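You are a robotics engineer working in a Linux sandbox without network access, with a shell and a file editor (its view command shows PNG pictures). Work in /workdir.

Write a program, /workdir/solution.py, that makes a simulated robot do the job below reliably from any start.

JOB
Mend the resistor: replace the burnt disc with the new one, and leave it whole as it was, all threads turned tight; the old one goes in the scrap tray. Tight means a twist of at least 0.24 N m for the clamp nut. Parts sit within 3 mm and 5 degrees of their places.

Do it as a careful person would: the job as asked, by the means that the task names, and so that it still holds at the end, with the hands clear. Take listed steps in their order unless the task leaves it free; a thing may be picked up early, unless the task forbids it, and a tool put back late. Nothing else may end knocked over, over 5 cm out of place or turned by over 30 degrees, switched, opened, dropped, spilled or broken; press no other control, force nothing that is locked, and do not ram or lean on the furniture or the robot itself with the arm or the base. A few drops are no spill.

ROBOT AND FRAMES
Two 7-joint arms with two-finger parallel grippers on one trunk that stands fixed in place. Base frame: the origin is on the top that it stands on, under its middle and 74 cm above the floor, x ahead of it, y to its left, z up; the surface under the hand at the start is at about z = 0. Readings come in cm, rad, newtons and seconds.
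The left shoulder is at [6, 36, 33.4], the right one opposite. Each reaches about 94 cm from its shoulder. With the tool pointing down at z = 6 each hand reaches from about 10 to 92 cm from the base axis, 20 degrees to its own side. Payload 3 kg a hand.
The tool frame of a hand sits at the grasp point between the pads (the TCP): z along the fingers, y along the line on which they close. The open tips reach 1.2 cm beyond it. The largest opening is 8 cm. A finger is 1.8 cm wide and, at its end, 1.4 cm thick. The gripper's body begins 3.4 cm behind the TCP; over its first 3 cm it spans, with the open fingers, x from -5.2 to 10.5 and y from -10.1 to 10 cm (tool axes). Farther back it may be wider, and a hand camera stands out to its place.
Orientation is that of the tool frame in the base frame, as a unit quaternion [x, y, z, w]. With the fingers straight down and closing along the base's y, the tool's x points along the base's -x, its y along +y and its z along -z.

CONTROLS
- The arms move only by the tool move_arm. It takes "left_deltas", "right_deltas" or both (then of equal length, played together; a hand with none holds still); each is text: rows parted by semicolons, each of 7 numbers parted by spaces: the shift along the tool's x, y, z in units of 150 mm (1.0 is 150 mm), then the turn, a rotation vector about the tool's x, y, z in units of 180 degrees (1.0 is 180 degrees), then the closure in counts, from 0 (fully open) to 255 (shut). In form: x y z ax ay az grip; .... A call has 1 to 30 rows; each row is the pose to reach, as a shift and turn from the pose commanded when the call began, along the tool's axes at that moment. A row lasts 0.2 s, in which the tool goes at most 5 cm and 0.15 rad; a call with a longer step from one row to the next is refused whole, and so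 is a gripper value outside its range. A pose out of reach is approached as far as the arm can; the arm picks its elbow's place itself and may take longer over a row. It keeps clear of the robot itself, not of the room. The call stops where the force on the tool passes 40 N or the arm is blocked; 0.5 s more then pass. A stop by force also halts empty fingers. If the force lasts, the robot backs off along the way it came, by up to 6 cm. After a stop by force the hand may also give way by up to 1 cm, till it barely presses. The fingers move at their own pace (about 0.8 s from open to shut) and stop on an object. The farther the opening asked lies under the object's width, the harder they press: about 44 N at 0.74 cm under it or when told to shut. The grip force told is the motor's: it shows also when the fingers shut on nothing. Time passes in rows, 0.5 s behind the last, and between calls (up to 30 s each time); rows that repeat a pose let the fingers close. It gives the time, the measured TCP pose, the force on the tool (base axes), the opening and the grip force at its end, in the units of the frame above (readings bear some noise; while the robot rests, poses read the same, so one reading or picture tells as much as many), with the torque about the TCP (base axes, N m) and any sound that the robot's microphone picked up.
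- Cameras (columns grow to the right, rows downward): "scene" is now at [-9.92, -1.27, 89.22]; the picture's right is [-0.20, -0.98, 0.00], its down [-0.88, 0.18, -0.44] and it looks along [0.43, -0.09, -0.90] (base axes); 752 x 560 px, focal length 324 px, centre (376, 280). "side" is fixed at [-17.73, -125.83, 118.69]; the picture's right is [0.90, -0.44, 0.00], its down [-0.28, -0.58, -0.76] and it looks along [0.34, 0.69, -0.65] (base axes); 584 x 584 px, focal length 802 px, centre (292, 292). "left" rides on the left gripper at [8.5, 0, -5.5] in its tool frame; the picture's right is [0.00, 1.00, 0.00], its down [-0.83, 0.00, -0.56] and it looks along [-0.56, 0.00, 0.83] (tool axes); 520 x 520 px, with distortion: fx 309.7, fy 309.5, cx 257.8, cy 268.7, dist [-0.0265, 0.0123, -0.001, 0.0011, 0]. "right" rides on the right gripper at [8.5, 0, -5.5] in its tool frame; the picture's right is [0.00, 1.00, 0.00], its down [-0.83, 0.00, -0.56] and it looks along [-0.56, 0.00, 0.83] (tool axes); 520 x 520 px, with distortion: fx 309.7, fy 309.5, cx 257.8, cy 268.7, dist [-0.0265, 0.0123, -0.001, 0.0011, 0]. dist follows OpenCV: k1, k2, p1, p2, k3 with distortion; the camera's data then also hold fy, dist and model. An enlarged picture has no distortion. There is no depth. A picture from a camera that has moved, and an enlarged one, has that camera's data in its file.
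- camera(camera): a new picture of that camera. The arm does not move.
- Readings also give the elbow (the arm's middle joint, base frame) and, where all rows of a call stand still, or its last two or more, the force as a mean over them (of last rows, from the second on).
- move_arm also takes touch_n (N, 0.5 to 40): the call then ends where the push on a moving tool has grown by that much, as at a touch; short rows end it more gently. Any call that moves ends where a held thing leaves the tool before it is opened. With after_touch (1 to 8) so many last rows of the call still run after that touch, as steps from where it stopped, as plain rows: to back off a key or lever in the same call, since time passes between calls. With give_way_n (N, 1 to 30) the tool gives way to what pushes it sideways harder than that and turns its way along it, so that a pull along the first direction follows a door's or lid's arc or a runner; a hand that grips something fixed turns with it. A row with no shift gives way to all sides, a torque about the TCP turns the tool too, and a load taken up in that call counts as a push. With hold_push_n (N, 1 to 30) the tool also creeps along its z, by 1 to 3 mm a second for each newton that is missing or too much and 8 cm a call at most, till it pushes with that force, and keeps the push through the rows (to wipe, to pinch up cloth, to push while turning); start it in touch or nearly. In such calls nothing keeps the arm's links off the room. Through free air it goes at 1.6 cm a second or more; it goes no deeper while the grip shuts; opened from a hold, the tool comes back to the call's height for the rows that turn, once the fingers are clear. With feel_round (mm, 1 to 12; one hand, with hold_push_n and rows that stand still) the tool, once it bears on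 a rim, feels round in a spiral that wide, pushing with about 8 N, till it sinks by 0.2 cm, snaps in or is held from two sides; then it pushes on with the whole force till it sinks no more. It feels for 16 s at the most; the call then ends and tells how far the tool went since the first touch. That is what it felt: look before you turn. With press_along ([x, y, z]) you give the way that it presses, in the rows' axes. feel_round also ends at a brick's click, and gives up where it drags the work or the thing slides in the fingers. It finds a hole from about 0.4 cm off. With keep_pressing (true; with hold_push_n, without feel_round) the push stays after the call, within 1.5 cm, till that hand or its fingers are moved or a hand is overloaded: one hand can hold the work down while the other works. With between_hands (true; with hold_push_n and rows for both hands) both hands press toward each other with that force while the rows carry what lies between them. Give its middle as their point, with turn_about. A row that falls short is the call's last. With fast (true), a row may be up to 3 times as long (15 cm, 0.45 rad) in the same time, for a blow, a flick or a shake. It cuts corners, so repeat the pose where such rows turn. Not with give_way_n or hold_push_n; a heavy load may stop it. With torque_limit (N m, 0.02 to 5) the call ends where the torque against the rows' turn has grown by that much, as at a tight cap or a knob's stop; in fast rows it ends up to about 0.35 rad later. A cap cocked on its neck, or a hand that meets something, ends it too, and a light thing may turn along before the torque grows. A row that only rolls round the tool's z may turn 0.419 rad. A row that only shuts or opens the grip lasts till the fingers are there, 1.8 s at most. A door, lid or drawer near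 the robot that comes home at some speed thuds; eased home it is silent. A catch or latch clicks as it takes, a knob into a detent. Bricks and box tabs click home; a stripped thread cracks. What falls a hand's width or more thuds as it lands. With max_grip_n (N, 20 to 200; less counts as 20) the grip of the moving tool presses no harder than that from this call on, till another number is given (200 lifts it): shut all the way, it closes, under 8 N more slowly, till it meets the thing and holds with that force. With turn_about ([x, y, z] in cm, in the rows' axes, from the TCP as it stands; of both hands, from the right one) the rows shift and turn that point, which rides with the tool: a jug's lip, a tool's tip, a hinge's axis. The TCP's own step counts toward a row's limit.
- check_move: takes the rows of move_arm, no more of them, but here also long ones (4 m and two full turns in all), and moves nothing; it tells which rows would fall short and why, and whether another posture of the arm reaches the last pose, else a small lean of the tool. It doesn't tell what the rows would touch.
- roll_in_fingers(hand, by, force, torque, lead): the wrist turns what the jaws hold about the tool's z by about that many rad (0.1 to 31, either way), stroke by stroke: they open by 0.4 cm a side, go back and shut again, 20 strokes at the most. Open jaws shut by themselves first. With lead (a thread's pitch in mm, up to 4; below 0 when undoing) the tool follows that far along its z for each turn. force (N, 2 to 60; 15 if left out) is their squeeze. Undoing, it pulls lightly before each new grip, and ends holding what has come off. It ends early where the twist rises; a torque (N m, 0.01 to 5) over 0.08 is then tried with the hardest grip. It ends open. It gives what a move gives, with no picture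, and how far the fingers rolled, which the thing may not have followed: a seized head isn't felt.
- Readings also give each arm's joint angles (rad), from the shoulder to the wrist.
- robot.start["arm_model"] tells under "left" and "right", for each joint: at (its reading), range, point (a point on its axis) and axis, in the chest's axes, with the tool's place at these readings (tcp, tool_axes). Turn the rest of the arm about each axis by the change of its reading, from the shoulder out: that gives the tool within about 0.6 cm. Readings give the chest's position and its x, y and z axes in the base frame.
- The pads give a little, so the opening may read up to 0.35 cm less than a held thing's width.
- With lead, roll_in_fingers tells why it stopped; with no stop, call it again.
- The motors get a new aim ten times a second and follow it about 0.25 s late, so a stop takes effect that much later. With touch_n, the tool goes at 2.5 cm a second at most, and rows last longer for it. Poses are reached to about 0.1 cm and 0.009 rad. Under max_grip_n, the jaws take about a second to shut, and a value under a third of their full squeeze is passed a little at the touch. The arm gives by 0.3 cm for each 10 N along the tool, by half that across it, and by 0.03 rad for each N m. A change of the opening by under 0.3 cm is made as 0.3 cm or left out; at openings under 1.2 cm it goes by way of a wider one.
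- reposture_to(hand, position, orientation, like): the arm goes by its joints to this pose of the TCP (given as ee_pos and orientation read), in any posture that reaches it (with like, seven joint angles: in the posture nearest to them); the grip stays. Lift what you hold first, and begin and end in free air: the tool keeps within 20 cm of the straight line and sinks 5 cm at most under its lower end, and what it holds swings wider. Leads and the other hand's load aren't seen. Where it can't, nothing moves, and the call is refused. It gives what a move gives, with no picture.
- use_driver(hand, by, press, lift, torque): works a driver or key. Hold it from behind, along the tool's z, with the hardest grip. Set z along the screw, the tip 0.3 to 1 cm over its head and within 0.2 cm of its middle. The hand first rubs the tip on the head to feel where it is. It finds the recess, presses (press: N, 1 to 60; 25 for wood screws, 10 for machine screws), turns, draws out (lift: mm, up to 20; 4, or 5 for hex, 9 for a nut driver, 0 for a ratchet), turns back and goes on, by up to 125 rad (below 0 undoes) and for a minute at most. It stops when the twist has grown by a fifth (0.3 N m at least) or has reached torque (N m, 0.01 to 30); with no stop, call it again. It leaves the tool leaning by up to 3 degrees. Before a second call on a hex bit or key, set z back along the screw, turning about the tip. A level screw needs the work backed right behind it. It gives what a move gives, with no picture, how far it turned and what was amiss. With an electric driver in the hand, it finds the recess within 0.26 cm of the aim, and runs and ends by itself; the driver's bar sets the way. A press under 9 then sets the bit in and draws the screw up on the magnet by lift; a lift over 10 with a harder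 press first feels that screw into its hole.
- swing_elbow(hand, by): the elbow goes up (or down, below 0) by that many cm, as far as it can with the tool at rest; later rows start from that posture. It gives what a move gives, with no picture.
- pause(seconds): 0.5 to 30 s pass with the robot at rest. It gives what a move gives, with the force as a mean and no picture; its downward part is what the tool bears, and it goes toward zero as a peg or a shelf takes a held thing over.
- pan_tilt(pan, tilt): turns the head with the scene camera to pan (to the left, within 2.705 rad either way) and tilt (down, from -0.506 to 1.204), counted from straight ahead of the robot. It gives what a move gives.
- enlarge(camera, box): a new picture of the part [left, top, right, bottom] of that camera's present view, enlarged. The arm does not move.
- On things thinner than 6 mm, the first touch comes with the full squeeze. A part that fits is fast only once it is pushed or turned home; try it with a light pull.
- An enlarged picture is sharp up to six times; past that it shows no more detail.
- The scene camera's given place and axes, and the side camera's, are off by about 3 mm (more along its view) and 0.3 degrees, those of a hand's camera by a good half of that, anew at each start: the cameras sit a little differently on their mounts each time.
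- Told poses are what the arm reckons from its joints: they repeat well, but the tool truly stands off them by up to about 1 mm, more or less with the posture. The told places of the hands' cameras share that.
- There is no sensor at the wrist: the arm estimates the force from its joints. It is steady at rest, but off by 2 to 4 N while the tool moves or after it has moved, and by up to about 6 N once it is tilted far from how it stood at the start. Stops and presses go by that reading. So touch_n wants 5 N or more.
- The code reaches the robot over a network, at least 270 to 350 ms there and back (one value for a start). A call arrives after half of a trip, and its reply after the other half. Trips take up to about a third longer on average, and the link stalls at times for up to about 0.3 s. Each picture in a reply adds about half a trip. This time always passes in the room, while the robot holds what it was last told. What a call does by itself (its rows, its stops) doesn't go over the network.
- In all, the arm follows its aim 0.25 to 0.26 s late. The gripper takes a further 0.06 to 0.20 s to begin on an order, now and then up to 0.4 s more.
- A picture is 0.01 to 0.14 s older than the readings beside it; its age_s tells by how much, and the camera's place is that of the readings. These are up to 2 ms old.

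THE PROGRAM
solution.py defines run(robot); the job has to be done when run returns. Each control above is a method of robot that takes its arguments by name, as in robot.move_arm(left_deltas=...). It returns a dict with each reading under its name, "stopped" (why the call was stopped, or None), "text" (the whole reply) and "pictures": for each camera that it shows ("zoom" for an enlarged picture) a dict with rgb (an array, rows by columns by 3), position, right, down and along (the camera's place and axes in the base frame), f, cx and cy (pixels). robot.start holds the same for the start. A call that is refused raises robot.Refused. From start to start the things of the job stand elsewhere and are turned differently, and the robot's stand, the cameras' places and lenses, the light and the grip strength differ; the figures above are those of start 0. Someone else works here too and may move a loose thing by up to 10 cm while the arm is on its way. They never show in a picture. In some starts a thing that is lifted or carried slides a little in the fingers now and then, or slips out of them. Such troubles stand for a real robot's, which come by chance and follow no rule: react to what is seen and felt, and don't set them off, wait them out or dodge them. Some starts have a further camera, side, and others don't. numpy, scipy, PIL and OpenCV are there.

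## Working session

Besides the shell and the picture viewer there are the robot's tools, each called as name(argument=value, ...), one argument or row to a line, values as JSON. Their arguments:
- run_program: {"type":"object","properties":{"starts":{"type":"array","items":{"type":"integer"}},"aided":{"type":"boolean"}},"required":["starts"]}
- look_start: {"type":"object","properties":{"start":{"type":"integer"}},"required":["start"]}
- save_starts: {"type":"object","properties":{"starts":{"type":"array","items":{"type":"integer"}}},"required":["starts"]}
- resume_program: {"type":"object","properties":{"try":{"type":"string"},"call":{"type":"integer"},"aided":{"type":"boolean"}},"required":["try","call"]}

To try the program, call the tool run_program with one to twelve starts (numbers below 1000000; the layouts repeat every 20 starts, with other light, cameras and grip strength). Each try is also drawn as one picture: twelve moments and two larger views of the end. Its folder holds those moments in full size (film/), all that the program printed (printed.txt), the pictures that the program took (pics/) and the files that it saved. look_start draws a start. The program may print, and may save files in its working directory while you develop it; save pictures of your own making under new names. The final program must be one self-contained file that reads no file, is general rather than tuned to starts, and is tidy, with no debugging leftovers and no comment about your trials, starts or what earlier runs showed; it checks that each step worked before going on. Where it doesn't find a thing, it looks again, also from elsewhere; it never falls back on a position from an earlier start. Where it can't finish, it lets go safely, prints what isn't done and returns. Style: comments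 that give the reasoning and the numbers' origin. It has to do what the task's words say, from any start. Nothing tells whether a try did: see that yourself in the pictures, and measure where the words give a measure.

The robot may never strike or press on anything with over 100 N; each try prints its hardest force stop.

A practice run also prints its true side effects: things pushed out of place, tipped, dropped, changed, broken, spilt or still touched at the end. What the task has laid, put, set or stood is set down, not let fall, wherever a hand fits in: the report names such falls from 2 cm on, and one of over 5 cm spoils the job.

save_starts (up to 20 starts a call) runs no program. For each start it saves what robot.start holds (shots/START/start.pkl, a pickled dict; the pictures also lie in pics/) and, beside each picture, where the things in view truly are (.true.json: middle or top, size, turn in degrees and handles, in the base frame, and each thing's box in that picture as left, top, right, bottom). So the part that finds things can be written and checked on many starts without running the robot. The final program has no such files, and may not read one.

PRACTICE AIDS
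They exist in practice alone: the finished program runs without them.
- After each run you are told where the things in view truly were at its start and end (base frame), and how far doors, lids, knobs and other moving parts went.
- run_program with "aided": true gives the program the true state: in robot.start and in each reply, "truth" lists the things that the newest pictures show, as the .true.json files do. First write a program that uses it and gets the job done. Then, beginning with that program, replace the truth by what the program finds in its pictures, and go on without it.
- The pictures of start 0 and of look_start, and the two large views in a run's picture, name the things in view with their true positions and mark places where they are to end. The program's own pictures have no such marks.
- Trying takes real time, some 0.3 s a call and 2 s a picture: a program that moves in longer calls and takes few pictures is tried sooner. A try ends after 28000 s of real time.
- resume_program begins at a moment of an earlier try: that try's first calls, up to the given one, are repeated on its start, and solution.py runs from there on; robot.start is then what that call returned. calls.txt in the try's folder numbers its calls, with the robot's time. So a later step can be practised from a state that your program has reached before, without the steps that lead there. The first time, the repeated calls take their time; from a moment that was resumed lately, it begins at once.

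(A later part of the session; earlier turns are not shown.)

View /workdir/tmp/a.png

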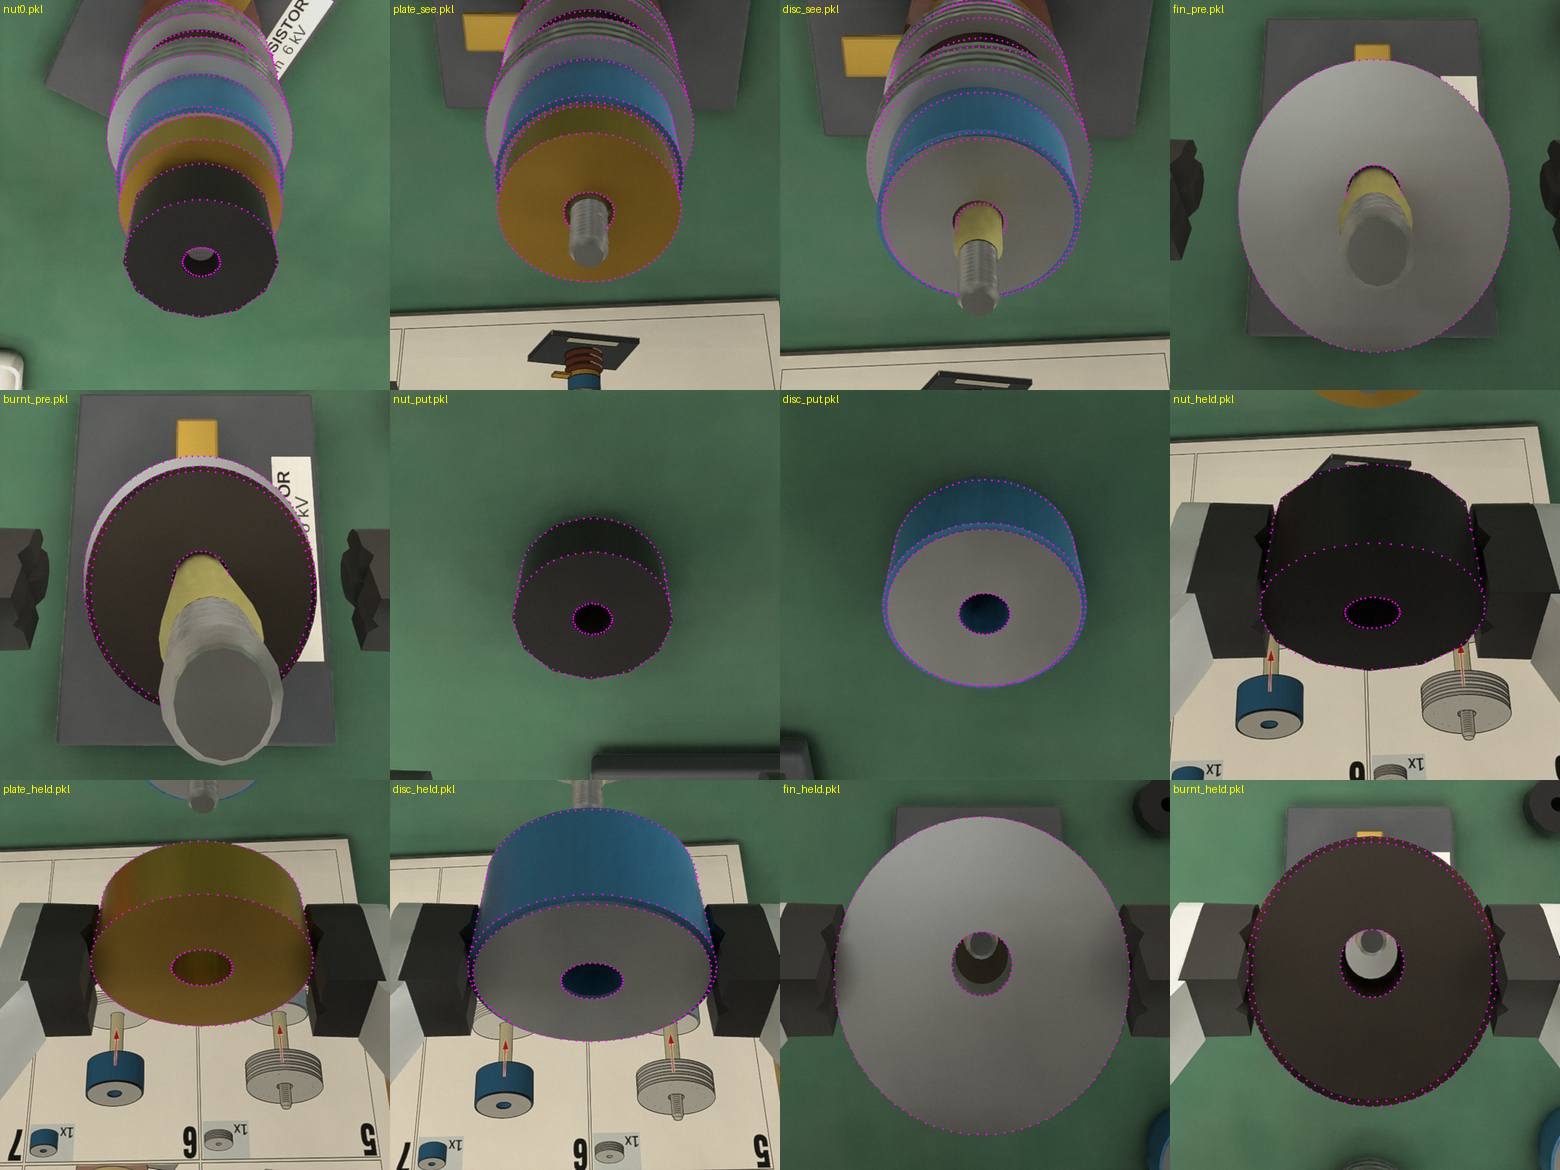

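```bash
cd /workdir && ls && cat src/a_head.py && cat src/b_vision.py
```

```text
kin.py
lib0.py
mont.py
pics
runs
shots
solution.py
src
start0
tmp
tv.py
"""Replace the burnt disc of the pulse resistor.

The nut is undone, the parts above the burnt disc are lifted off the rod and set on the mat, the
burnt disc goes into the scrap tray, and the new disc and the other parts go back in their order.
The head camera finds things to about a centimetre. The hand cameras then measure them to a few
tenths of a millimetre, by fitting each part's known outline to the edges in the picture.

Lengths are in cm, in the base frame. Angles of the tool (yaw, lean) are in degrees.
"""
from dataclasses import dataclass

import cv2
import numpy as np
from scipy.spatial.transform import Rotation

UP = np.array([0.0, 0.0, 1.0])


class Trouble(Exception):
    """A step did not work, and its own retries did not mend that."""


class Slipped(Exception):
    """The carried part is no longer between the fingers."""


# ----------------------------------------------------------------------------------------------
# The things of the job. Sizes are those of the parts, as measured in close-up pictures.
# ----------------------------------------------------------------------------------------------

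@dataclass(frozen=True)
class Kind:
    """A round part. Heights count from its underside."""
    radius: float
    height: float
    drums: tuple     # its solid body, as cylinders (radius, from height, to height)
    rings: tuple     # the circles that show as edges (radius, height)
    face: str        # colour of its flat faces
    side: str        # colour of its rim


BORE = 0.55
NUT = Kind(1.66, 1.9, ((1.0, 0.0, 0.5), (1.66, 0.5, 1.9)),      # a 12-sided knob on a collar
           ((1.66, 0.5), (1.66, 1.9), (0.41, 1.9)), "dark", "dark")
PLATE = Kind(2.0, 1.2, ((2.0, 0.0, 1.2),), ((2.0, 0.0), (2.0, 1.2), (BORE, 1.2)), "brass", "brass")
FIN = Kind(2.72, 1.4, ((2.72, 0.0, 1.4),), ((2.72, 0.0), (2.72, 1.4), (BORE, 1.4)), "grey", "any")
DISC_BODY = ((2.2, 0.1, 2.1), (2.1, 0.0, 2.2))                  # its edges are chamfered by 1 mm
DISC_EDGES = ((2.2, 0.1), (2.2, 2.1), (2.1, 2.2), (BORE, 2.2))
DISC = Kind(2.2, 2.2, DISC_BODY, DISC_EDGES, "grey", "blue")
BURNT = Kind(2.2, 2.2, DISC_BODY, DISC_EDGES, "dark", "dark")

SEAT = 5.0                                            # the stack begins this high, on the insulator
ROD_TOP = 17.1
ROD = ((0.5, SEAT, 15.1), (0.4, 15.1, ROD_TOP))       # a sleeve, then an M8 stud
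FOOT, TRAY, DISH = (10.0, 13.0, 1.0), (12.0, 13.0, 3.0), (12.0, 13.0, 1.6)   # depth, width, height
LEAFLET = (19.3, 42.0, 26.5)                          # it leans back by its depth over its height


def stack_shape(kinds):
    """The drums and rings of the rod with these parts on it, the lowest first."""
    drums, rings, z = list(ROD), [], SEAT
    for kind in kinds:
        drums += [(r, z + low, z + high) for r, low, high in kind.drums]
        rings += [(r, z + h) for r, h in kind.rings]
        z += kind.height
    return drums, rings


def unit(vector):
    return vector / np.linalg.norm(vector, axis=-1, keepdims=True)


def heading(degrees):
    return np.array([np.cos(np.radians(degrees)), np.sin(np.radians(degrees)), 0.0])


def flat(point):
    return np.array([point[0], point[1], 0.0])


def grid(reach, step):
    """Level offsets on a square grid, out to this reach."""
    line = np.arange(-round(reach / step), round(reach / step) + 1) * step
    x, y = np.meshgrid(line, line, indexing="ij")
    return np.stack([x.ravel(), y.ravel(), np.zeros(x.size)], axis=1)


# ----------------------------------------------------------------------------------------------
# Seeing
# ----------------------------------------------------------------------------------------------

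class View:
    """An enlarged picture (these have no distortion) with its camera."""

    def __init__(self, picture, shift=0.0):
        self.rgb = np.asarray(picture["rgb"], np.float32)
        self.eye = np.asarray(picture["position"], float) + shift
        self.axes = np.array([picture["right"], picture["down"], picture["along"]], float)
        self.f = picture["f"]
        self.centre = np.array([picture["cx"], picture["cy"]]) - 0.5
        self.size = np.array(self.rgb.shape[1::-1])
        self._blurred = {}

    def pixels(self, points):
        local = (points - self.eye) @ self.axes.T
        return self.centre + self.f * local[..., :2] / np.maximum(local[..., 2:], 0.1)

    def scale(self, point):
        """Pixels per cm at this point."""
        return self.f / max((point - self.eye) @ self.axes[2], 1.0)

    def shows(self, pixels):
        return np.all((pixels >= 2) & (pixels <= self.size - 3), axis=-1)

    def read(self, image, pixels):
        column, row = np.moveaxis(np.clip(np.rint(pixels), 0, self.size - 1).astype(int), -1, 0)
        return image[row, column]

    def tones(self, blur):
        """The blurred logarithm of the colours: its steps are the same in dim and bright light."""
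        blur = round(max(blur, 1.0) * 2) / 2
        if blur not in self._blurred:
            self._blurred[blur] = cv2.GaussianBlur(np.log(self.rgb + 15), (0, 0), blur)
        return self._blurred[blur], blur


def has_colour(rgb, name):
    """Colour classes by channel ratios, with room for a colour cast of about 15 %."""
    r, g, b = np.moveaxis(np.asarray(rgb, float) + 4, -1, 0)
    top, low = np.maximum(np.maximum(r, g), b), np.minimum(np.minimum(r, g), b)
    mat = (g > 1.22 * r) & (g > 1.02 * b)
    return {"mat": mat,
            "red": r > 2.0 * g,
            "blue": (b > 1.3 * r) & (b > 1.02 * g),
            "brass": (r > 1.6 * b) & (g > 1.35 * b) & (r < 2.0 * g) & ~mat,
            "grey": (top < 1.45 * low) & (top > 60) & ~mat,
            "dark": top < 85,
            "any": top > 0}[name]


def frame_about(axis):
    """A rotation matrix whose third column is this axis."""
    first = unit(np.cross(np.eye(3)[np.argmin(np.abs(axis))], axis))
    return np.stack([first, np.cross(axis, first), axis], axis=1)


def in_sight(points, eye, drums):
    """Which points no drum hides from the eye; all in the drums' own frame."""
    ray = eye - points
    rise = np.where(np.abs(ray[:, 2]) < 1e-6, 1e-6, ray[:, 2])
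    nearest = -np.sum(points[:, :2] * ray[:, :2], 1) / (np.sum(ray[:, :2] ** 2, 1) + 1e-9)
    seen = np.ones(len(points), bool)
    for radius, low, high in drums:
        # The drum is shrunk by 0.2 mm, so that it does not hide the points on its own skin.
        ends = np.sort([(low + 0.02 - points[:, 2]) / rise, (high - 0.02 - points[:, 2]) / rise], 0)
        first, last = np.maximum(ends[0], 0), np.minimum(ends[1], 1)
        closest = points[:, :2] + np.clip(nearest, first, last)[:, None] * ray[:, :2]
        seen &= (first >= last) | (np.hypot(*closest.T) > radius - 0.02)
    return seen


def outline(shape, base, axis, eye, spacing=0.15):
    """Points and tangents along those edges of a round body that the eye can see."""
    drums, rings = shape
    frame = frame_about(axis)
    eye = (eye - base) @ frame
    points, tangents = [], []
    for radius, z in rings:
        a = np.linspace(0, 2 * np.pi, int(2 * np.pi * max(radius, 0.9) / spacing), endpoint=False)
        points.append(np.stack([radius * np.cos(a), radius * np.sin(a), np.full_like(a, z)], 1))
        tangents.append(np.stack([-np.sin(a), np.cos(a), np.zeros_like(a)], 1))
    away, bearing = np.hypot(eye[0], eye[1]), np.arctan2(eye[1], eye[0])
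    steepness = away / np.linalg.norm(eye - UP * rings[-1][1])
    for radius, low, high in drums:
        if away > radius + 1 and radius > 1:
            z = np.arange(low + 0.2, high - 0.15, spacing / steepness)
            for a in bearing + np.array([-1, 1]) * np.arccos(radius / away):
                points.append(np.outer(z, UP) + radius * np.array([np.cos(a), np.sin(a), 0]))
                tangents.append(np.tile(UP, (len(z), 1)))
    points, tangents = np.vstack(points), np.vstack(tangents)
    seen = in_sight(points, eye, drums)
    return base + points[seen] @ frame.T, tangents[seen] @ frame.T


def across_edge(view, points, tangents):
    along = unit(view.pixels(points + 0.01 * tangents) - view.pixels(points) + 1e-9)
    return np.stack([-along[:, 1], along[:, 0]], axis=1)


def edge_scores(view, shape, base, axis, offsets, step):
    """For each offset of the body, how well the picture's edges run along its outline (0 to 1)."""
    points, tangents = outline(shape, base, axis, view.eye, spacing=0.3)
    tones, blur = view.tones(0.6 * step * view.scale(points.mean(0)))
    pixels = view.pixels(points + offsets[:, None])

    def step_along(direction):
        ahead, behind = (view.read(tones, pixels + s * blur * direction) for s in (1, -1))
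        return np.linalg.norm(ahead - behind, axis=-1)

    # Busy print has steps in all directions; a true edge has none along itself.
    normal = across_edge(view, points, tangents)
    contrast = np.maximum(step_along(normal) - step_along(normal[:, ::-1] * [1, -1]), 0)
    shown = view.shows(pixels)
    return np.sum(shown * contrast / (contrast + 0.15), 1) / np.maximum(shown.sum(1), len(points) / 2)


def nearest_edges(view, pixels, normal, window):
    """How many pixels along each normal the likeliest edge lies, and whether there is one."""
    tones, blur = view.tones(window / 6)
    ticks = np.arange(-int(window) - 2, int(window) + 3)
    line = (pixels[:, None] + ticks[:, None] * normal[:, None]).astype(np.float32)
    profile = cv2.remap(tones, line, None, cv2.INTER_LINEAR, borderMode=cv2.BORDER_REPLICATE)
    slope = np.linalg.norm(np.gradient(profile, axis=1), axis=-1) * (blur + 1)
    before, here, after = slope[:, :-2], slope[:, 1:-1], slope[:, 2:]
    merit = (here >= before) * (here > after) * (here > 0.04) * here / (here + 0.1)
    merit = merit * np.exp(-(ticks[1:-1] / window) ** 2)
    pick = np.arange(len(pixels)), merit.argmax(1)
    bend = before[pick] - 2 * here[pick] + after[pick] - 1e-9
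    return ticks[1:-1][pick[1]] + 0.5 * (before[pick] - after[pick]) / bend, merit[pick] > 0


@dataclass
class Fit:
    base: np.ndarray      # middle of the underside
    axis: np.ndarray
    share: float          # of the outline that has an edge on it


def refine(view, shape, base, axis, height_doubt, hinge=None):
    """Draw the outline onto the picture's edges: robust least squares in a narrowing window.

    The body may shift freely in the level plane, by about height_doubt upward, and, where a hinge
    direction is given, tip about that.
    """
    start, tipped, top = base, 0.0, shape[1][-1][1]
    for window_cm in (0.25, 0.18, 0.12, 0.09, 0.06, 0.05, 0.04):
        points, tangents = outline(shape, base, axis, view.eye)
        shown = view.shows(view.pixels(points))
        if shown.sum() < 40:
            return Fit(base, axis, 0.0)
        points, tangents = points[shown], tangents[shown]
        pivot, pixels = base + top * axis, view.pixels(points)
        scale = view.scale(pivot)
        window = max(window_cm * scale, 2.0)
        normal = across_edge(view, points, tangents)
        miss, found = nearest_edges(view, pixels, normal, window)
        motions = [*np.eye(3), np.zeros(3) if hinge is None else np.cross(hinge, points - pivot)]
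        rates = np.stack([np.sum((view.pixels(points + 0.01 * m) - pixels) * normal, 1) / 0.01
                          for m in motions], axis=1)
        # Neighbouring edge points err together, so each counts as if it were 1 mm uncertain.
        prior = (0.1 * scale / np.array([5.0, 5.0, height_doubt, 0.15])) ** 2
        so_far, change = np.r_[base - start, tipped], np.zeros(4)
        for _ in range(4):
            weight = found / (1 + (3 * (miss - rates @ change) / window) ** 2) ** 2
            change = np.linalg.solve((rates.T * weight) @ rates + np.diag(prior),
                                     (rates.T * weight) @ miss - prior * so_far)
        if hinge is not None:
            axis, tipped = Rotation.from_rotvec(hinge * change[3]).apply(axis), tipped + change[3]
        base = pivot + change[:3] - top * axis
    on_edge = found & (np.abs(miss - rates @ change) < max(0.04 * scale, 1.0))
    return Fit(base, axis, on_edge.mean())


def colour_share(view, kind, fit):
    """The share of a fitted part's visible skin that has the colours of its kind."""
    frame = frame_about(fit.axis)
    eye = (view.eye - fit.base) @ frame
    circle = np.array([heading(a) for a in range(0, 360, 10)])
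    face = 0.7 * kind.radius * circle + UP * (kind.height if eye[2] > 0 else 0)
    side = kind.radius * circle + UP * (kind.height - 0.6)
    side = side[np.sum(unit(eye - side) * circle, 1) > 0.2]
    shares = [has_colour(view.read(view.rgb, view.pixels(fit.base + skin @ frame.T)), name).mean()
              for skin, name in ((face, kind.face), (side, kind.side)) if len(skin) > 3]
    return min(shares)


def fit_near(view, shape, base, reach, height_doubt=0.1, axis=UP):
    """The best fits of a body within reach of this place, the likeliest first."""
    step = 0.3
    tiles = grid(max(reach - 2, 0), 5.0)      # the outline changes little within one tile
    offsets = grid(min(reach, 2.4), step)
    peaks = []
    for tile in base + tiles:
        if view.shows(view.pixels(tile + axis * shape[1][-1][1])):
            scores = edge_scores(view, shape, tile, axis, offsets, step)
            for _ in range(2):
                best = offsets[scores.argmax()]
                peaks.append((scores.max(), tile + best))
                scores = scores * (np.linalg.norm(offsets - best, axis=1) > 1.5 * step)
    peaks.sort(key=lambda peak: -peak[0])
    fits = [refine(view, shape, place, axis, height_doubt) for _, place in peaks[:3 + int(reach / 2)]]
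    return sorted(fits, key=lambda fit: -fit.share)
```

```bash
cd /workdir && cat lib0.py && cat kin.py && cat mont.py && cat tv.py && cat solution.py && nproc
```

```text
import numpy as np, pickle
from scipy.spatial.transform import Rotation as Rot
np.set_printoptions(precision=3,suppress=True,linewidth=150)
def pose(r,h): return np.array(r[h+'_ee_pos'],float), Rot.from_quat(r[h+'_orientation'])
def show(r,h,tag=''):
    t=[l for l in r['text'].split('\n') if not l.startswith(('left','right','chest','head','t:'))]
    print(tag,'t',r.get('t'),'p',r[h+'_ee_pos'],'q',r[h+'_orientation'],'F',r[h+'_force'],'T',r[h+'_ft_torque'],'w',r[h+'_gripper_width'],r[h+'_finger_force'],'j',r[h+'_joint angles'],'|',r['stopped'],t)
def truth(r):
    for t in r.get('truth',{}).get('things',[]) if isinstance(r.get('truth'),dict) else r.get('truth',[]):
        print('    ',t['name'],t.get('centre'),t.get('yaw'),t.get('tilt'))
class A:
    def __init__(s,robot):
        s.robot=robot; s.r=robot.start
        s.grip={h:(0 if s.r[h+'_finger_force']<3 else 255) for h in ('left','right')}
    def go(s,h,p,R,step=3.5,**kw):
        p0,R0=pose(s.r,h); p=np.array(p,float)
        d=R0.inv().apply(p-p0); w=(R0.inv()*R).as_rotvec()
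        n=int(max(np.linalg.norm(d)/step,np.linalg.norm(w)/0.12))+1
        if n>30:
            s.go(h,(p0+p)/2,R0*Rot.from_rotvec(w/2),step,**kw); return s.go(h,p,R,step,**kw)
        rows=[' '.join('%.5f'%v for v in [*(d*k/n/15),*(w*k/n/np.pi)])+' %d'%s.grip[h] for k in range(1,n+1)]
        s.r=s.robot.move_arm(**{h+'_deltas':';'.join(rows)},**kw)
        show(s.r,h,'go')
        return s.r
    def g(s,h,c,**kw):
        s.grip[h]=c
        s.r=s.robot.move_arm(**{h+'_deltas':'0 0 0 0 0 0 %d'%c},**kw); show(s.r,h,'grip'); return s.r
    def roll(s,h,**kw):
        s.r=s.robot.roll_in_fingers(hand=h,**kw); show(s.r,h,'roll'); return s.r
def down(yaw,pitch=0): return Rot.from_euler('z',yaw,degrees=True)*Rot.from_quat([0,1,0,0])*Rot.from_euler('y',pitch,degrees=True)
def tr(r,*names):
    for t in r['truth']:
        if any(n in t['name'] for n in names): print('    ',t['name'],t.get('centre'),t.get('yaw'),t.get('tilt'))
def cnt(w): return int(round(255*(1-w/8)))
def proj(pic,P):
    d=np.array(P)-pic['position']; z=d@pic['along']; return np.array([pic['cx']+pic['f']*(d@pic['right'])/z,pic['cy']+pic['f']*(d@pic['down'])/z]),z
def zoom(a,h,P,rad,tag):
    p,R=pose(a.r,h); M=R.as_matrix()
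    cam=dict(position=p+M@[8.5,0,-5.5],right=M@[0,1,0],down=M@[-.827,0,-.562],along=M@[-.562,0,.827],f=309.7,cx=257.8,cy=268.7)
    uv,z=proj(cam,P); s=max(44,min(259,rad*309.7/z)); uv=np.clip(uv,s,520-s)
    r=a.robot.enlarge(camera=h,box=[int(uv[0]-s),int(uv[1]-s),int(uv[0]-s)+int(2*s),int(uv[1]-s)+int(2*s)])
    pickle.dump(dict(pic=r['pictures']['zoom'],truth=r.get('truth'),p=p,R=M,w=a.r[h+'_gripper_width']),open(tag+'.pkl','wb'))
    return r
def rows(a,h,rs,tag='rows',**kw):
    a.r=a.robot.move_arm(**{h+'_deltas':';'.join('%.5f %.5f %.5f %.5f %.5f %.5f %d'%(x/15,y/15,z/15,ax/np.pi,ay/np.pi,az/np.pi,g) for x,y,z,ax,ay,az,g in rs)},**kw)
    a.grip[h]=rs[-1][-1]; show(a.r,h,tag); return a.r
Z=np.array([0,0,1.])
def find(r,name,near):
    c=[np.array(t['centre']) for t in r['truth'] if name in t['name']]
    return min(c,key=lambda c:np.linalg.norm(c-near))
def take(a,h,C,R,dia,tag,name,up,back=0.0):
    "C: TCP point"
    a.grip[h]=cnt(min(8,dia+2))
    a.go(h,C+Z*up,R,step=4.5); zoom(a,h,C-Z*1,4.5,tag+'_see')
    b=R.as_matrix()[:,2]*[1,1,0]
    if back: 
        a.go(h,C-b*back+Z*up,R); a.go(h,C-b*back+Z*1,R)
    a.go(h,C,R,step=1.5); zoom(a,h,C-Z*0.5,4,tag+'_pre')
    a.g(h,255)
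    a.go(h,pose(a.r,h)[0]+Z*up,R,step=1.5)
    r=zoom(a,h,pose(a.r,h)[0],3.5,tag+'_held'); tr(r,name,'foot'); return r
def put(a,h,C,R,dia,tag,name,safe):
    a.go(h,[C[0],C[1],safe],R,step=4.5)
    a.go(h,C+Z*1.0,R)
    a.go(h,C-Z*0.6,R,step=0.3,touch_n=6)
    a.g(h,cnt(min(8,dia+1.5)))
    a.go(h,pose(a.r,h)[0]+Z*6,R)
    tr(zoom(a,h,C-Z,4.5,tag+'_put'),name)
    a.go(h,[C[0],C[1],safe],R,step=4.5)
import numpy as np, pickle
from scipy.spatial.transform import Rotation as Rot
from scipy.optimize import least_squares
d=pickle.load(open('/workdir/shots/0/start.pkl','rb'))
M=d['arm_model']; CH=np.array([0,0,33.4])
def rotm(a,t):
    K=np.array([[0,-a[2],a[1]],[a[2],0,-a[0]],[-a[1],a[0],0]]); return np.eye(3)+np.sin(t)*K+(1-np.cos(t))*K@K
def fk(h,q,pts=False):
    m=M[h]; R=np.eye(3); t=np.zeros(3); P=[];AX=[]
    for i in range(7):
        a=np.array(m['axis'][i]); a/=np.linalg.norm(a); p=np.array(m['point'][i])
        P.append(R@p+t+CH); AX.append(R@a)
        r=rotm(a,q[i]-m['at'][i]); t=t+R@(p-r@p); R=R@r
    T=R@np.array(m['tcp'])+t+CH; Rt=R@np.array(m['tool_axes']).T
    return (T,Rt,np.array(P),np.array(AX)) if pts else (T,Rt)
def ik(h,p,R,q0,w=0.0,iters=200):
    rg=np.array(M[h]['range']); mid=rg.mean(1); half=(rg[:,1]-rg[:,0])/2
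    q=np.array(q0,float)
    for it in range(iters):
        T,Rt,P,AX=fk(h,q,True)
        e=np.r_[(p-T)/30,Rot.from_matrix(R@Rt.T).as_rotvec()]
        J=np.vstack([np.cross(AX,T-P).T/30,AX.T])
        Ji=J.T@np.linalg.inv(J@J.T+1e-3*np.eye(6))
        m=np.minimum(q-rg[:,0],rg[:,1]-q)
        g=-np.sign(q-mid)*np.exp(-m/0.25)*0.3-0.02*np.array([0,0,q[2],0,0,0,0])
        dq=Ji@e+(np.eye(7)-Ji@J)@g*(it<iters-20)
        dq*=min(1,0.2/np.abs(dq).max()) if np.abs(dq).max()>0 else 1
        q=np.clip(q+dq,rg[:,0],rg[:,1])
    T,Rt,P,AX=fk(h,q,True)
    err=np.linalg.norm(p-T)+30*np.linalg.norm(Rot.from_matrix(R@Rt.T).as_rotvec())
    return q,err,np.minimum(q-rg[:,0],rg[:,1]-q),P
def down(yaw,pitch=0): return (Rot.from_euler('z',yaw,degrees=True)*Rot.from_quat([0,1,0,0])*Rot.from_euler('y',pitch,degrees=True)).as_matrix()
if __name__=='__main__':
    np.set_printoptions(precision=2,suppress=True,linewidth=150)
    print(down(0,50)[:,2],down(0,50)[:,0])
    for h in ['right']:
      for xy in [(31,-10.5),(26,-5.5),(21,4.5),(31,4.5)]:
        for yaw in range(-180,180,20):
            out=[]
            for z in (10,22):
                q0=np.array(M[h]['at']); 
                # walk there
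                for s in np.linspace(0.1,1,10):
                    q0,e,m,P=ik(h,np.array([45,-30,40])*(1-s)+s*np.array([*xy,z]),down(yaw*s,50*s),q0,iters=15 if s<1 else 80)
                out.append('%.1f m%.2f j%d %s'%(e,m.min(),m.argmin()+1,q0))
            print(h,xy,yaw,*out)
import sys,pickle,numpy as np
from PIL import Image,ImageDraw
def mont(fs,out,size=390,cols=4):
    rows=(len(fs)+cols-1)//cols
    W=Image.new('RGB',(size*cols,size*rows))
    for i,f in enumerate(fs):
        if isinstance(f,str):
            im=Image.fromarray(pickle.load(open(f,'rb'))['pic']['rgb']) if f.endswith('pkl') else Image.open(f).convert('RGB')
            lab=f.split('/')[-1]
        else: im,lab=Image.fromarray(f[0]),f[1]
        s=size/max(im.size); im=im.resize((int(im.size[0]*s),int(im.size[1]*s)),Image.LANCZOS); ImageDraw.Draw(im).text((3,3),lab,fill=(255,255,0))
        W.paste(im,((i%cols)*size,(i//cols)*size))
    W.save(out)
if __name__=='__main__': mont(sys.argv[4:],sys.argv[1],int(sys.argv[2]),int(sys.argv[3]))
import pickle,sys,time
exec(open('src/a_head.py').read()+open('src/b_vision.py').read())
from mont import mont
np.set_printoptions(precision=3,suppress=True,linewidth=150)
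def draw(v,shape,fit):
    im=v.rgb.astype(np.uint8).copy(); P,T=outline(shape,fit.base,fit.axis,v.eye)
    for u in v.pixels(P): cv2.circle(im,tuple(int(x) for x in np.rint(u)),1,(255,0,255),-1)
    return im
if __name__=='__main__':
    rng=np.random.default_rng(0); ims=[]
    full=[DISC,FIN,BURNT,FIN,DISC,PLATE,NUT]; S=np.array([31,-5.5,0])
    def go(f,shape,base,kind=None,hd=0.3,hinge=None):
        d=pickle.load(open(f,'rb')); v=View(d['pic']); out=[]
        t=time.time()
        for k in range(6):
            g=base+rng.uniform(-1,1,3)*[1,1,0.2]
            fit=fit_near(v,shape,g,1.8,hd)[0]
            if hinge: fit=refine(v,shape,fit.base,fit.axis,hd,d['R'][:,1])
            out.append(np.r_[fit.base-base,np.degrees(fit.axis[:2]),fit.share])
        out=np.array(out); print('%-16s'%f.split('/')[-1],'mean',out.mean(0),'sd',out.std(0),'tool',out.mean(0)[:3]@d['R'],'col',kind and colour_share(v,kind,fit),'%.2fs'%((time.time()-t)/6))
        ims.append((draw(v,shape,fit),f.split('/')[-1]))
    for k in range(3): go(f'runs/005_start0/nut{k}.pkl',stack_shape(full),S)
    R='runs/006_start0/'
    for n,k in [('rod0',6),('plate_see',6),('plate_pre',6),('disc_see',5),('disc_pre',5),('fin_see',4),('fin_pre',4),('burnt_see',3),('burnt_pre',3)]: go(R+n+'.pkl',stack_shape(full[:k]),S)
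    for n,K,b in [('nut',NUT,(20,-11.9,0)),('plate',PLATE,(20,-2.9,0)),('disc',DISC,(20,6.1,0)),('fin',FIN,(31,9.1,0))]: go(R+n+'_put.pkl',(K.drums,K.rings),np.array(b),K)
    for n,K,b in [('nut',NUT,(31,-5.5,21.4-.95)),('plate',PLATE,(31,-5.5,20.4)),('disc',DISC,(31,-5.4,19.2)),('fin',FIN,(31,-5.5,19.8)),('burnt',BURNT,(31,-5.5,19.6))]:
        go(R+n+'_held.pkl',(K.drums,K.rings),np.array(b),K); ims.pop(); go(R+n+'_held.pkl',(K.drums,K.rings),np.array(b),K,hinge=1)
    mont([ims[i] for i in (0,4,6,9,11,12,14,16,17,18,19,20)],'tmp/a.png',390,4)
import numpy as np, pickle
from scipy.spatial.transform import Rotation as Rot
np.set_printoptions(precision=3,suppress=True,linewidth=150)
def pose(r,h): return np.array(r[h+'_ee_pos'],float), Rot.from_quat(r[h+'_orientation'])
def show(r,h,tag=''):
    t=[l for l in r['text'].split('\n') if not l.startswith(('left','right','chest','head','t:'))]
    print(tag,'t',r.get('t'),'p',r[h+'_ee_pos'],'q',r[h+'_orientation'],'F',r[h+'_force'],'T',r[h+'_ft_torque'],'w',r[h+'_gripper_width'],r[h+'_finger_force'],'j',r[h+'_joint angles'],'|',r['stopped'],t)
def truth(r):
    for t in r.get('truth',{}).get('things',[]) if isinstance(r.get('truth'),dict) else r.get('truth',[]):
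        print('    ',t['name'],t.get('centre'),t.get('yaw'),t.get('tilt'))
class A:
    def __init__(s,robot):
        s.robot=robot; s.r=robot.start
        s.grip={h:(0 if s.r[h+'_finger_force']<3 else 255) for h in ('left','right')}
    def go(s,h,p,R,step=3.5,**kw):
        p0,R0=pose(s.r,h); p=np.array(p,float)
        d=R0.inv().apply(p-p0); w=(R0.inv()*R).as_rotvec()
        n=int(max(np.linalg.norm(d)/step,np.linalg.norm(w)/0.12))+1
        if n>30:
            s.go(h,(p0+p)/2,R0*Rot.from_rotvec(w/2),step,**kw); return s.go(h,p,R,step,**kw)
        rows=[' '.join('%.5f'%v for v in [*(d*k/n/15),*(w*k/n/np.pi)])+' %d'%s.grip[h] for k in range(1,n+1)]
        s.r=s.robot.move_arm(**{h+'_deltas':';'.join(rows)},**kw)
        show(s.r,h,'go')
        return s.r
    def g(s,h,c,**kw):
        s.grip[h]=c
        s.r=s.robot.move_arm(**{h+'_deltas':'0 0 0 0 0 0 %d'%c},**kw); show(s.r,h,'grip'); return s.r
    def roll(s,h,**kw):
        s.r=s.robot.roll_in_fingers(hand=h,**kw); show(s.r,h,'roll'); return s.r
def down(yaw,pitch=0): return Rot.from_euler('z',yaw,degrees=True)*Rot.from_quat([0,1,0,0])*Rot.from_euler('y',pitch,degrees=True)
def tr(r,*names):
    for t in r['truth']:
        if any(n in t['name'] for n in names): print('    ',t['name'],t.get('centre'),t.get('yaw'),t.get('tilt'))
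def cnt(w): return int(round(255*(1-w/8)))
def proj(pic,P):
    d=np.array(P)-pic['position']; z=d@pic['along']; return np.array([pic['cx']+pic['f']*(d@pic['right'])/z,pic['cy']+pic['f']*(d@pic['down'])/z]),z
def zoom(a,h,P,rad,tag):
    p,R=pose(a.r,h); M=R.as_matrix()
    cam=dict(position=p+M@[8.5,0,-5.5],right=M@[0,1,0],down=M@[-.827,0,-.562],along=M@[-.562,0,.827],f=309.7,cx=257.8,cy=268.7)
    uv,z=proj(cam,P); s=max(44,min(259,rad*309.7/z)); uv=np.clip(uv,s,520-s)
    r=a.robot.enlarge(camera=h,box=[int(uv[0]-s),int(uv[1]-s),int(uv[0]-s)+int(2*s),int(uv[1]-s)+int(2*s)])
    pickle.dump(dict(pic=r['pictures']['zoom'],truth=r.get('truth'),p=p,R=M,w=a.r[h+'_gripper_width']),open(tag+'.pkl','wb'))
    return r
def rows(a,h,rs,tag='rows',**kw):
    a.r=a.robot.move_arm(**{h+'_deltas':';'.join('%.5f %.5f %.5f %.5f %.5f %.5f %d'%(x/15,y/15,z/15,ax/np.pi,ay/np.pi,az/np.pi,g) for x,y,z,ax,ay,az,g in rs)},**kw)
    a.grip[h]=rs[-1][-1]; show(a.r,h,tag); return a.r
Z=np.array([0,0,1.])
def find(r,name,near):
    c=[np.array(t['centre']) for t in r['truth'] if name in t['name']]
    return min(c,key=lambda c:np.linalg.norm(c-near))
def take(a,h,C,R,dia,tag,name,up,back=0.0):
    "C: TCP point"
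    a.grip[h]=cnt(min(8,dia+2))
    a.go(h,C+Z*up,R,step=4.5); zoom(a,h,C-Z*1,4.5,tag+'_see')
    b=R.as_matrix()[:,2]*[1,1,0]
    if back: 
        a.go(h,C-b*back+Z*up,R); a.go(h,C-b*back+Z*1,R)
    a.go(h,C,R,step=1.5); zoom(a,h,C-Z*0.5,4,tag+'_pre')
    a.g(h,255)
    a.go(h,pose(a.r,h)[0]+Z*up,R,step=1.5)
    r=zoom(a,h,pose(a.r,h)[0],3.5,tag+'_held'); tr(r,name,'foot'); return r
def put(a,h,C,R,dia,tag,name,safe):
    a.go(h,[C[0],C[1],safe],R,step=4.5)
    a.go(h,C+Z*1.0,R)
    a.go(h,C-Z*0.6,R,step=0.3,touch_n=6)
    a.g(h,cnt(min(8,dia+1.5)))
    a.go(h,pose(a.r,h)[0]+Z*6,R)
    tr(zoom(a,h,C-Z,4.5,tag+'_put'),name)
    a.go(h,[C[0],C[1],safe],R,step=4.5)
def run(robot):
    a=A(robot); h='right'; S=np.array([31,-5.5,0.])
    def st():
        r=robot.camera(camera='right'); T={t['name']:t for t in r['truth']}
        print('   nut',T['clamp nut']['yaw'],T['clamp nut']['centre'],'foot',T['resistor foot']['yaw'],'rel',T['clamp nut']['yaw']-T['resistor foot']['yaw'])
        return T['resistor foot']['yaw']
    L=np.radians(216); o=cnt(4.2)
    rows(a,h,[(0,0,0,0,0,-L*i/10,o) for i in range(1,11)]+[(0,0,0.1,0,0,-L,o)],'back',max_grip_n=200)
    for t in (0.3,0.38):
        a.roll(h,by=2.0,force=20,lead=1.25,torque=t); st()
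    a.g(h,255,max_grip_n=200)
    for k in range(12):
        r=rows(a,h,[(0,0,0,0,0,np.radians(10)*i/3,255) for i in range(1,4)],'step',hold_push_n=20,keep_pressing=True)
        if abs(st()+91)>15 or 'crack' in r['text']: break
    a.g(h,o); st()
2
```

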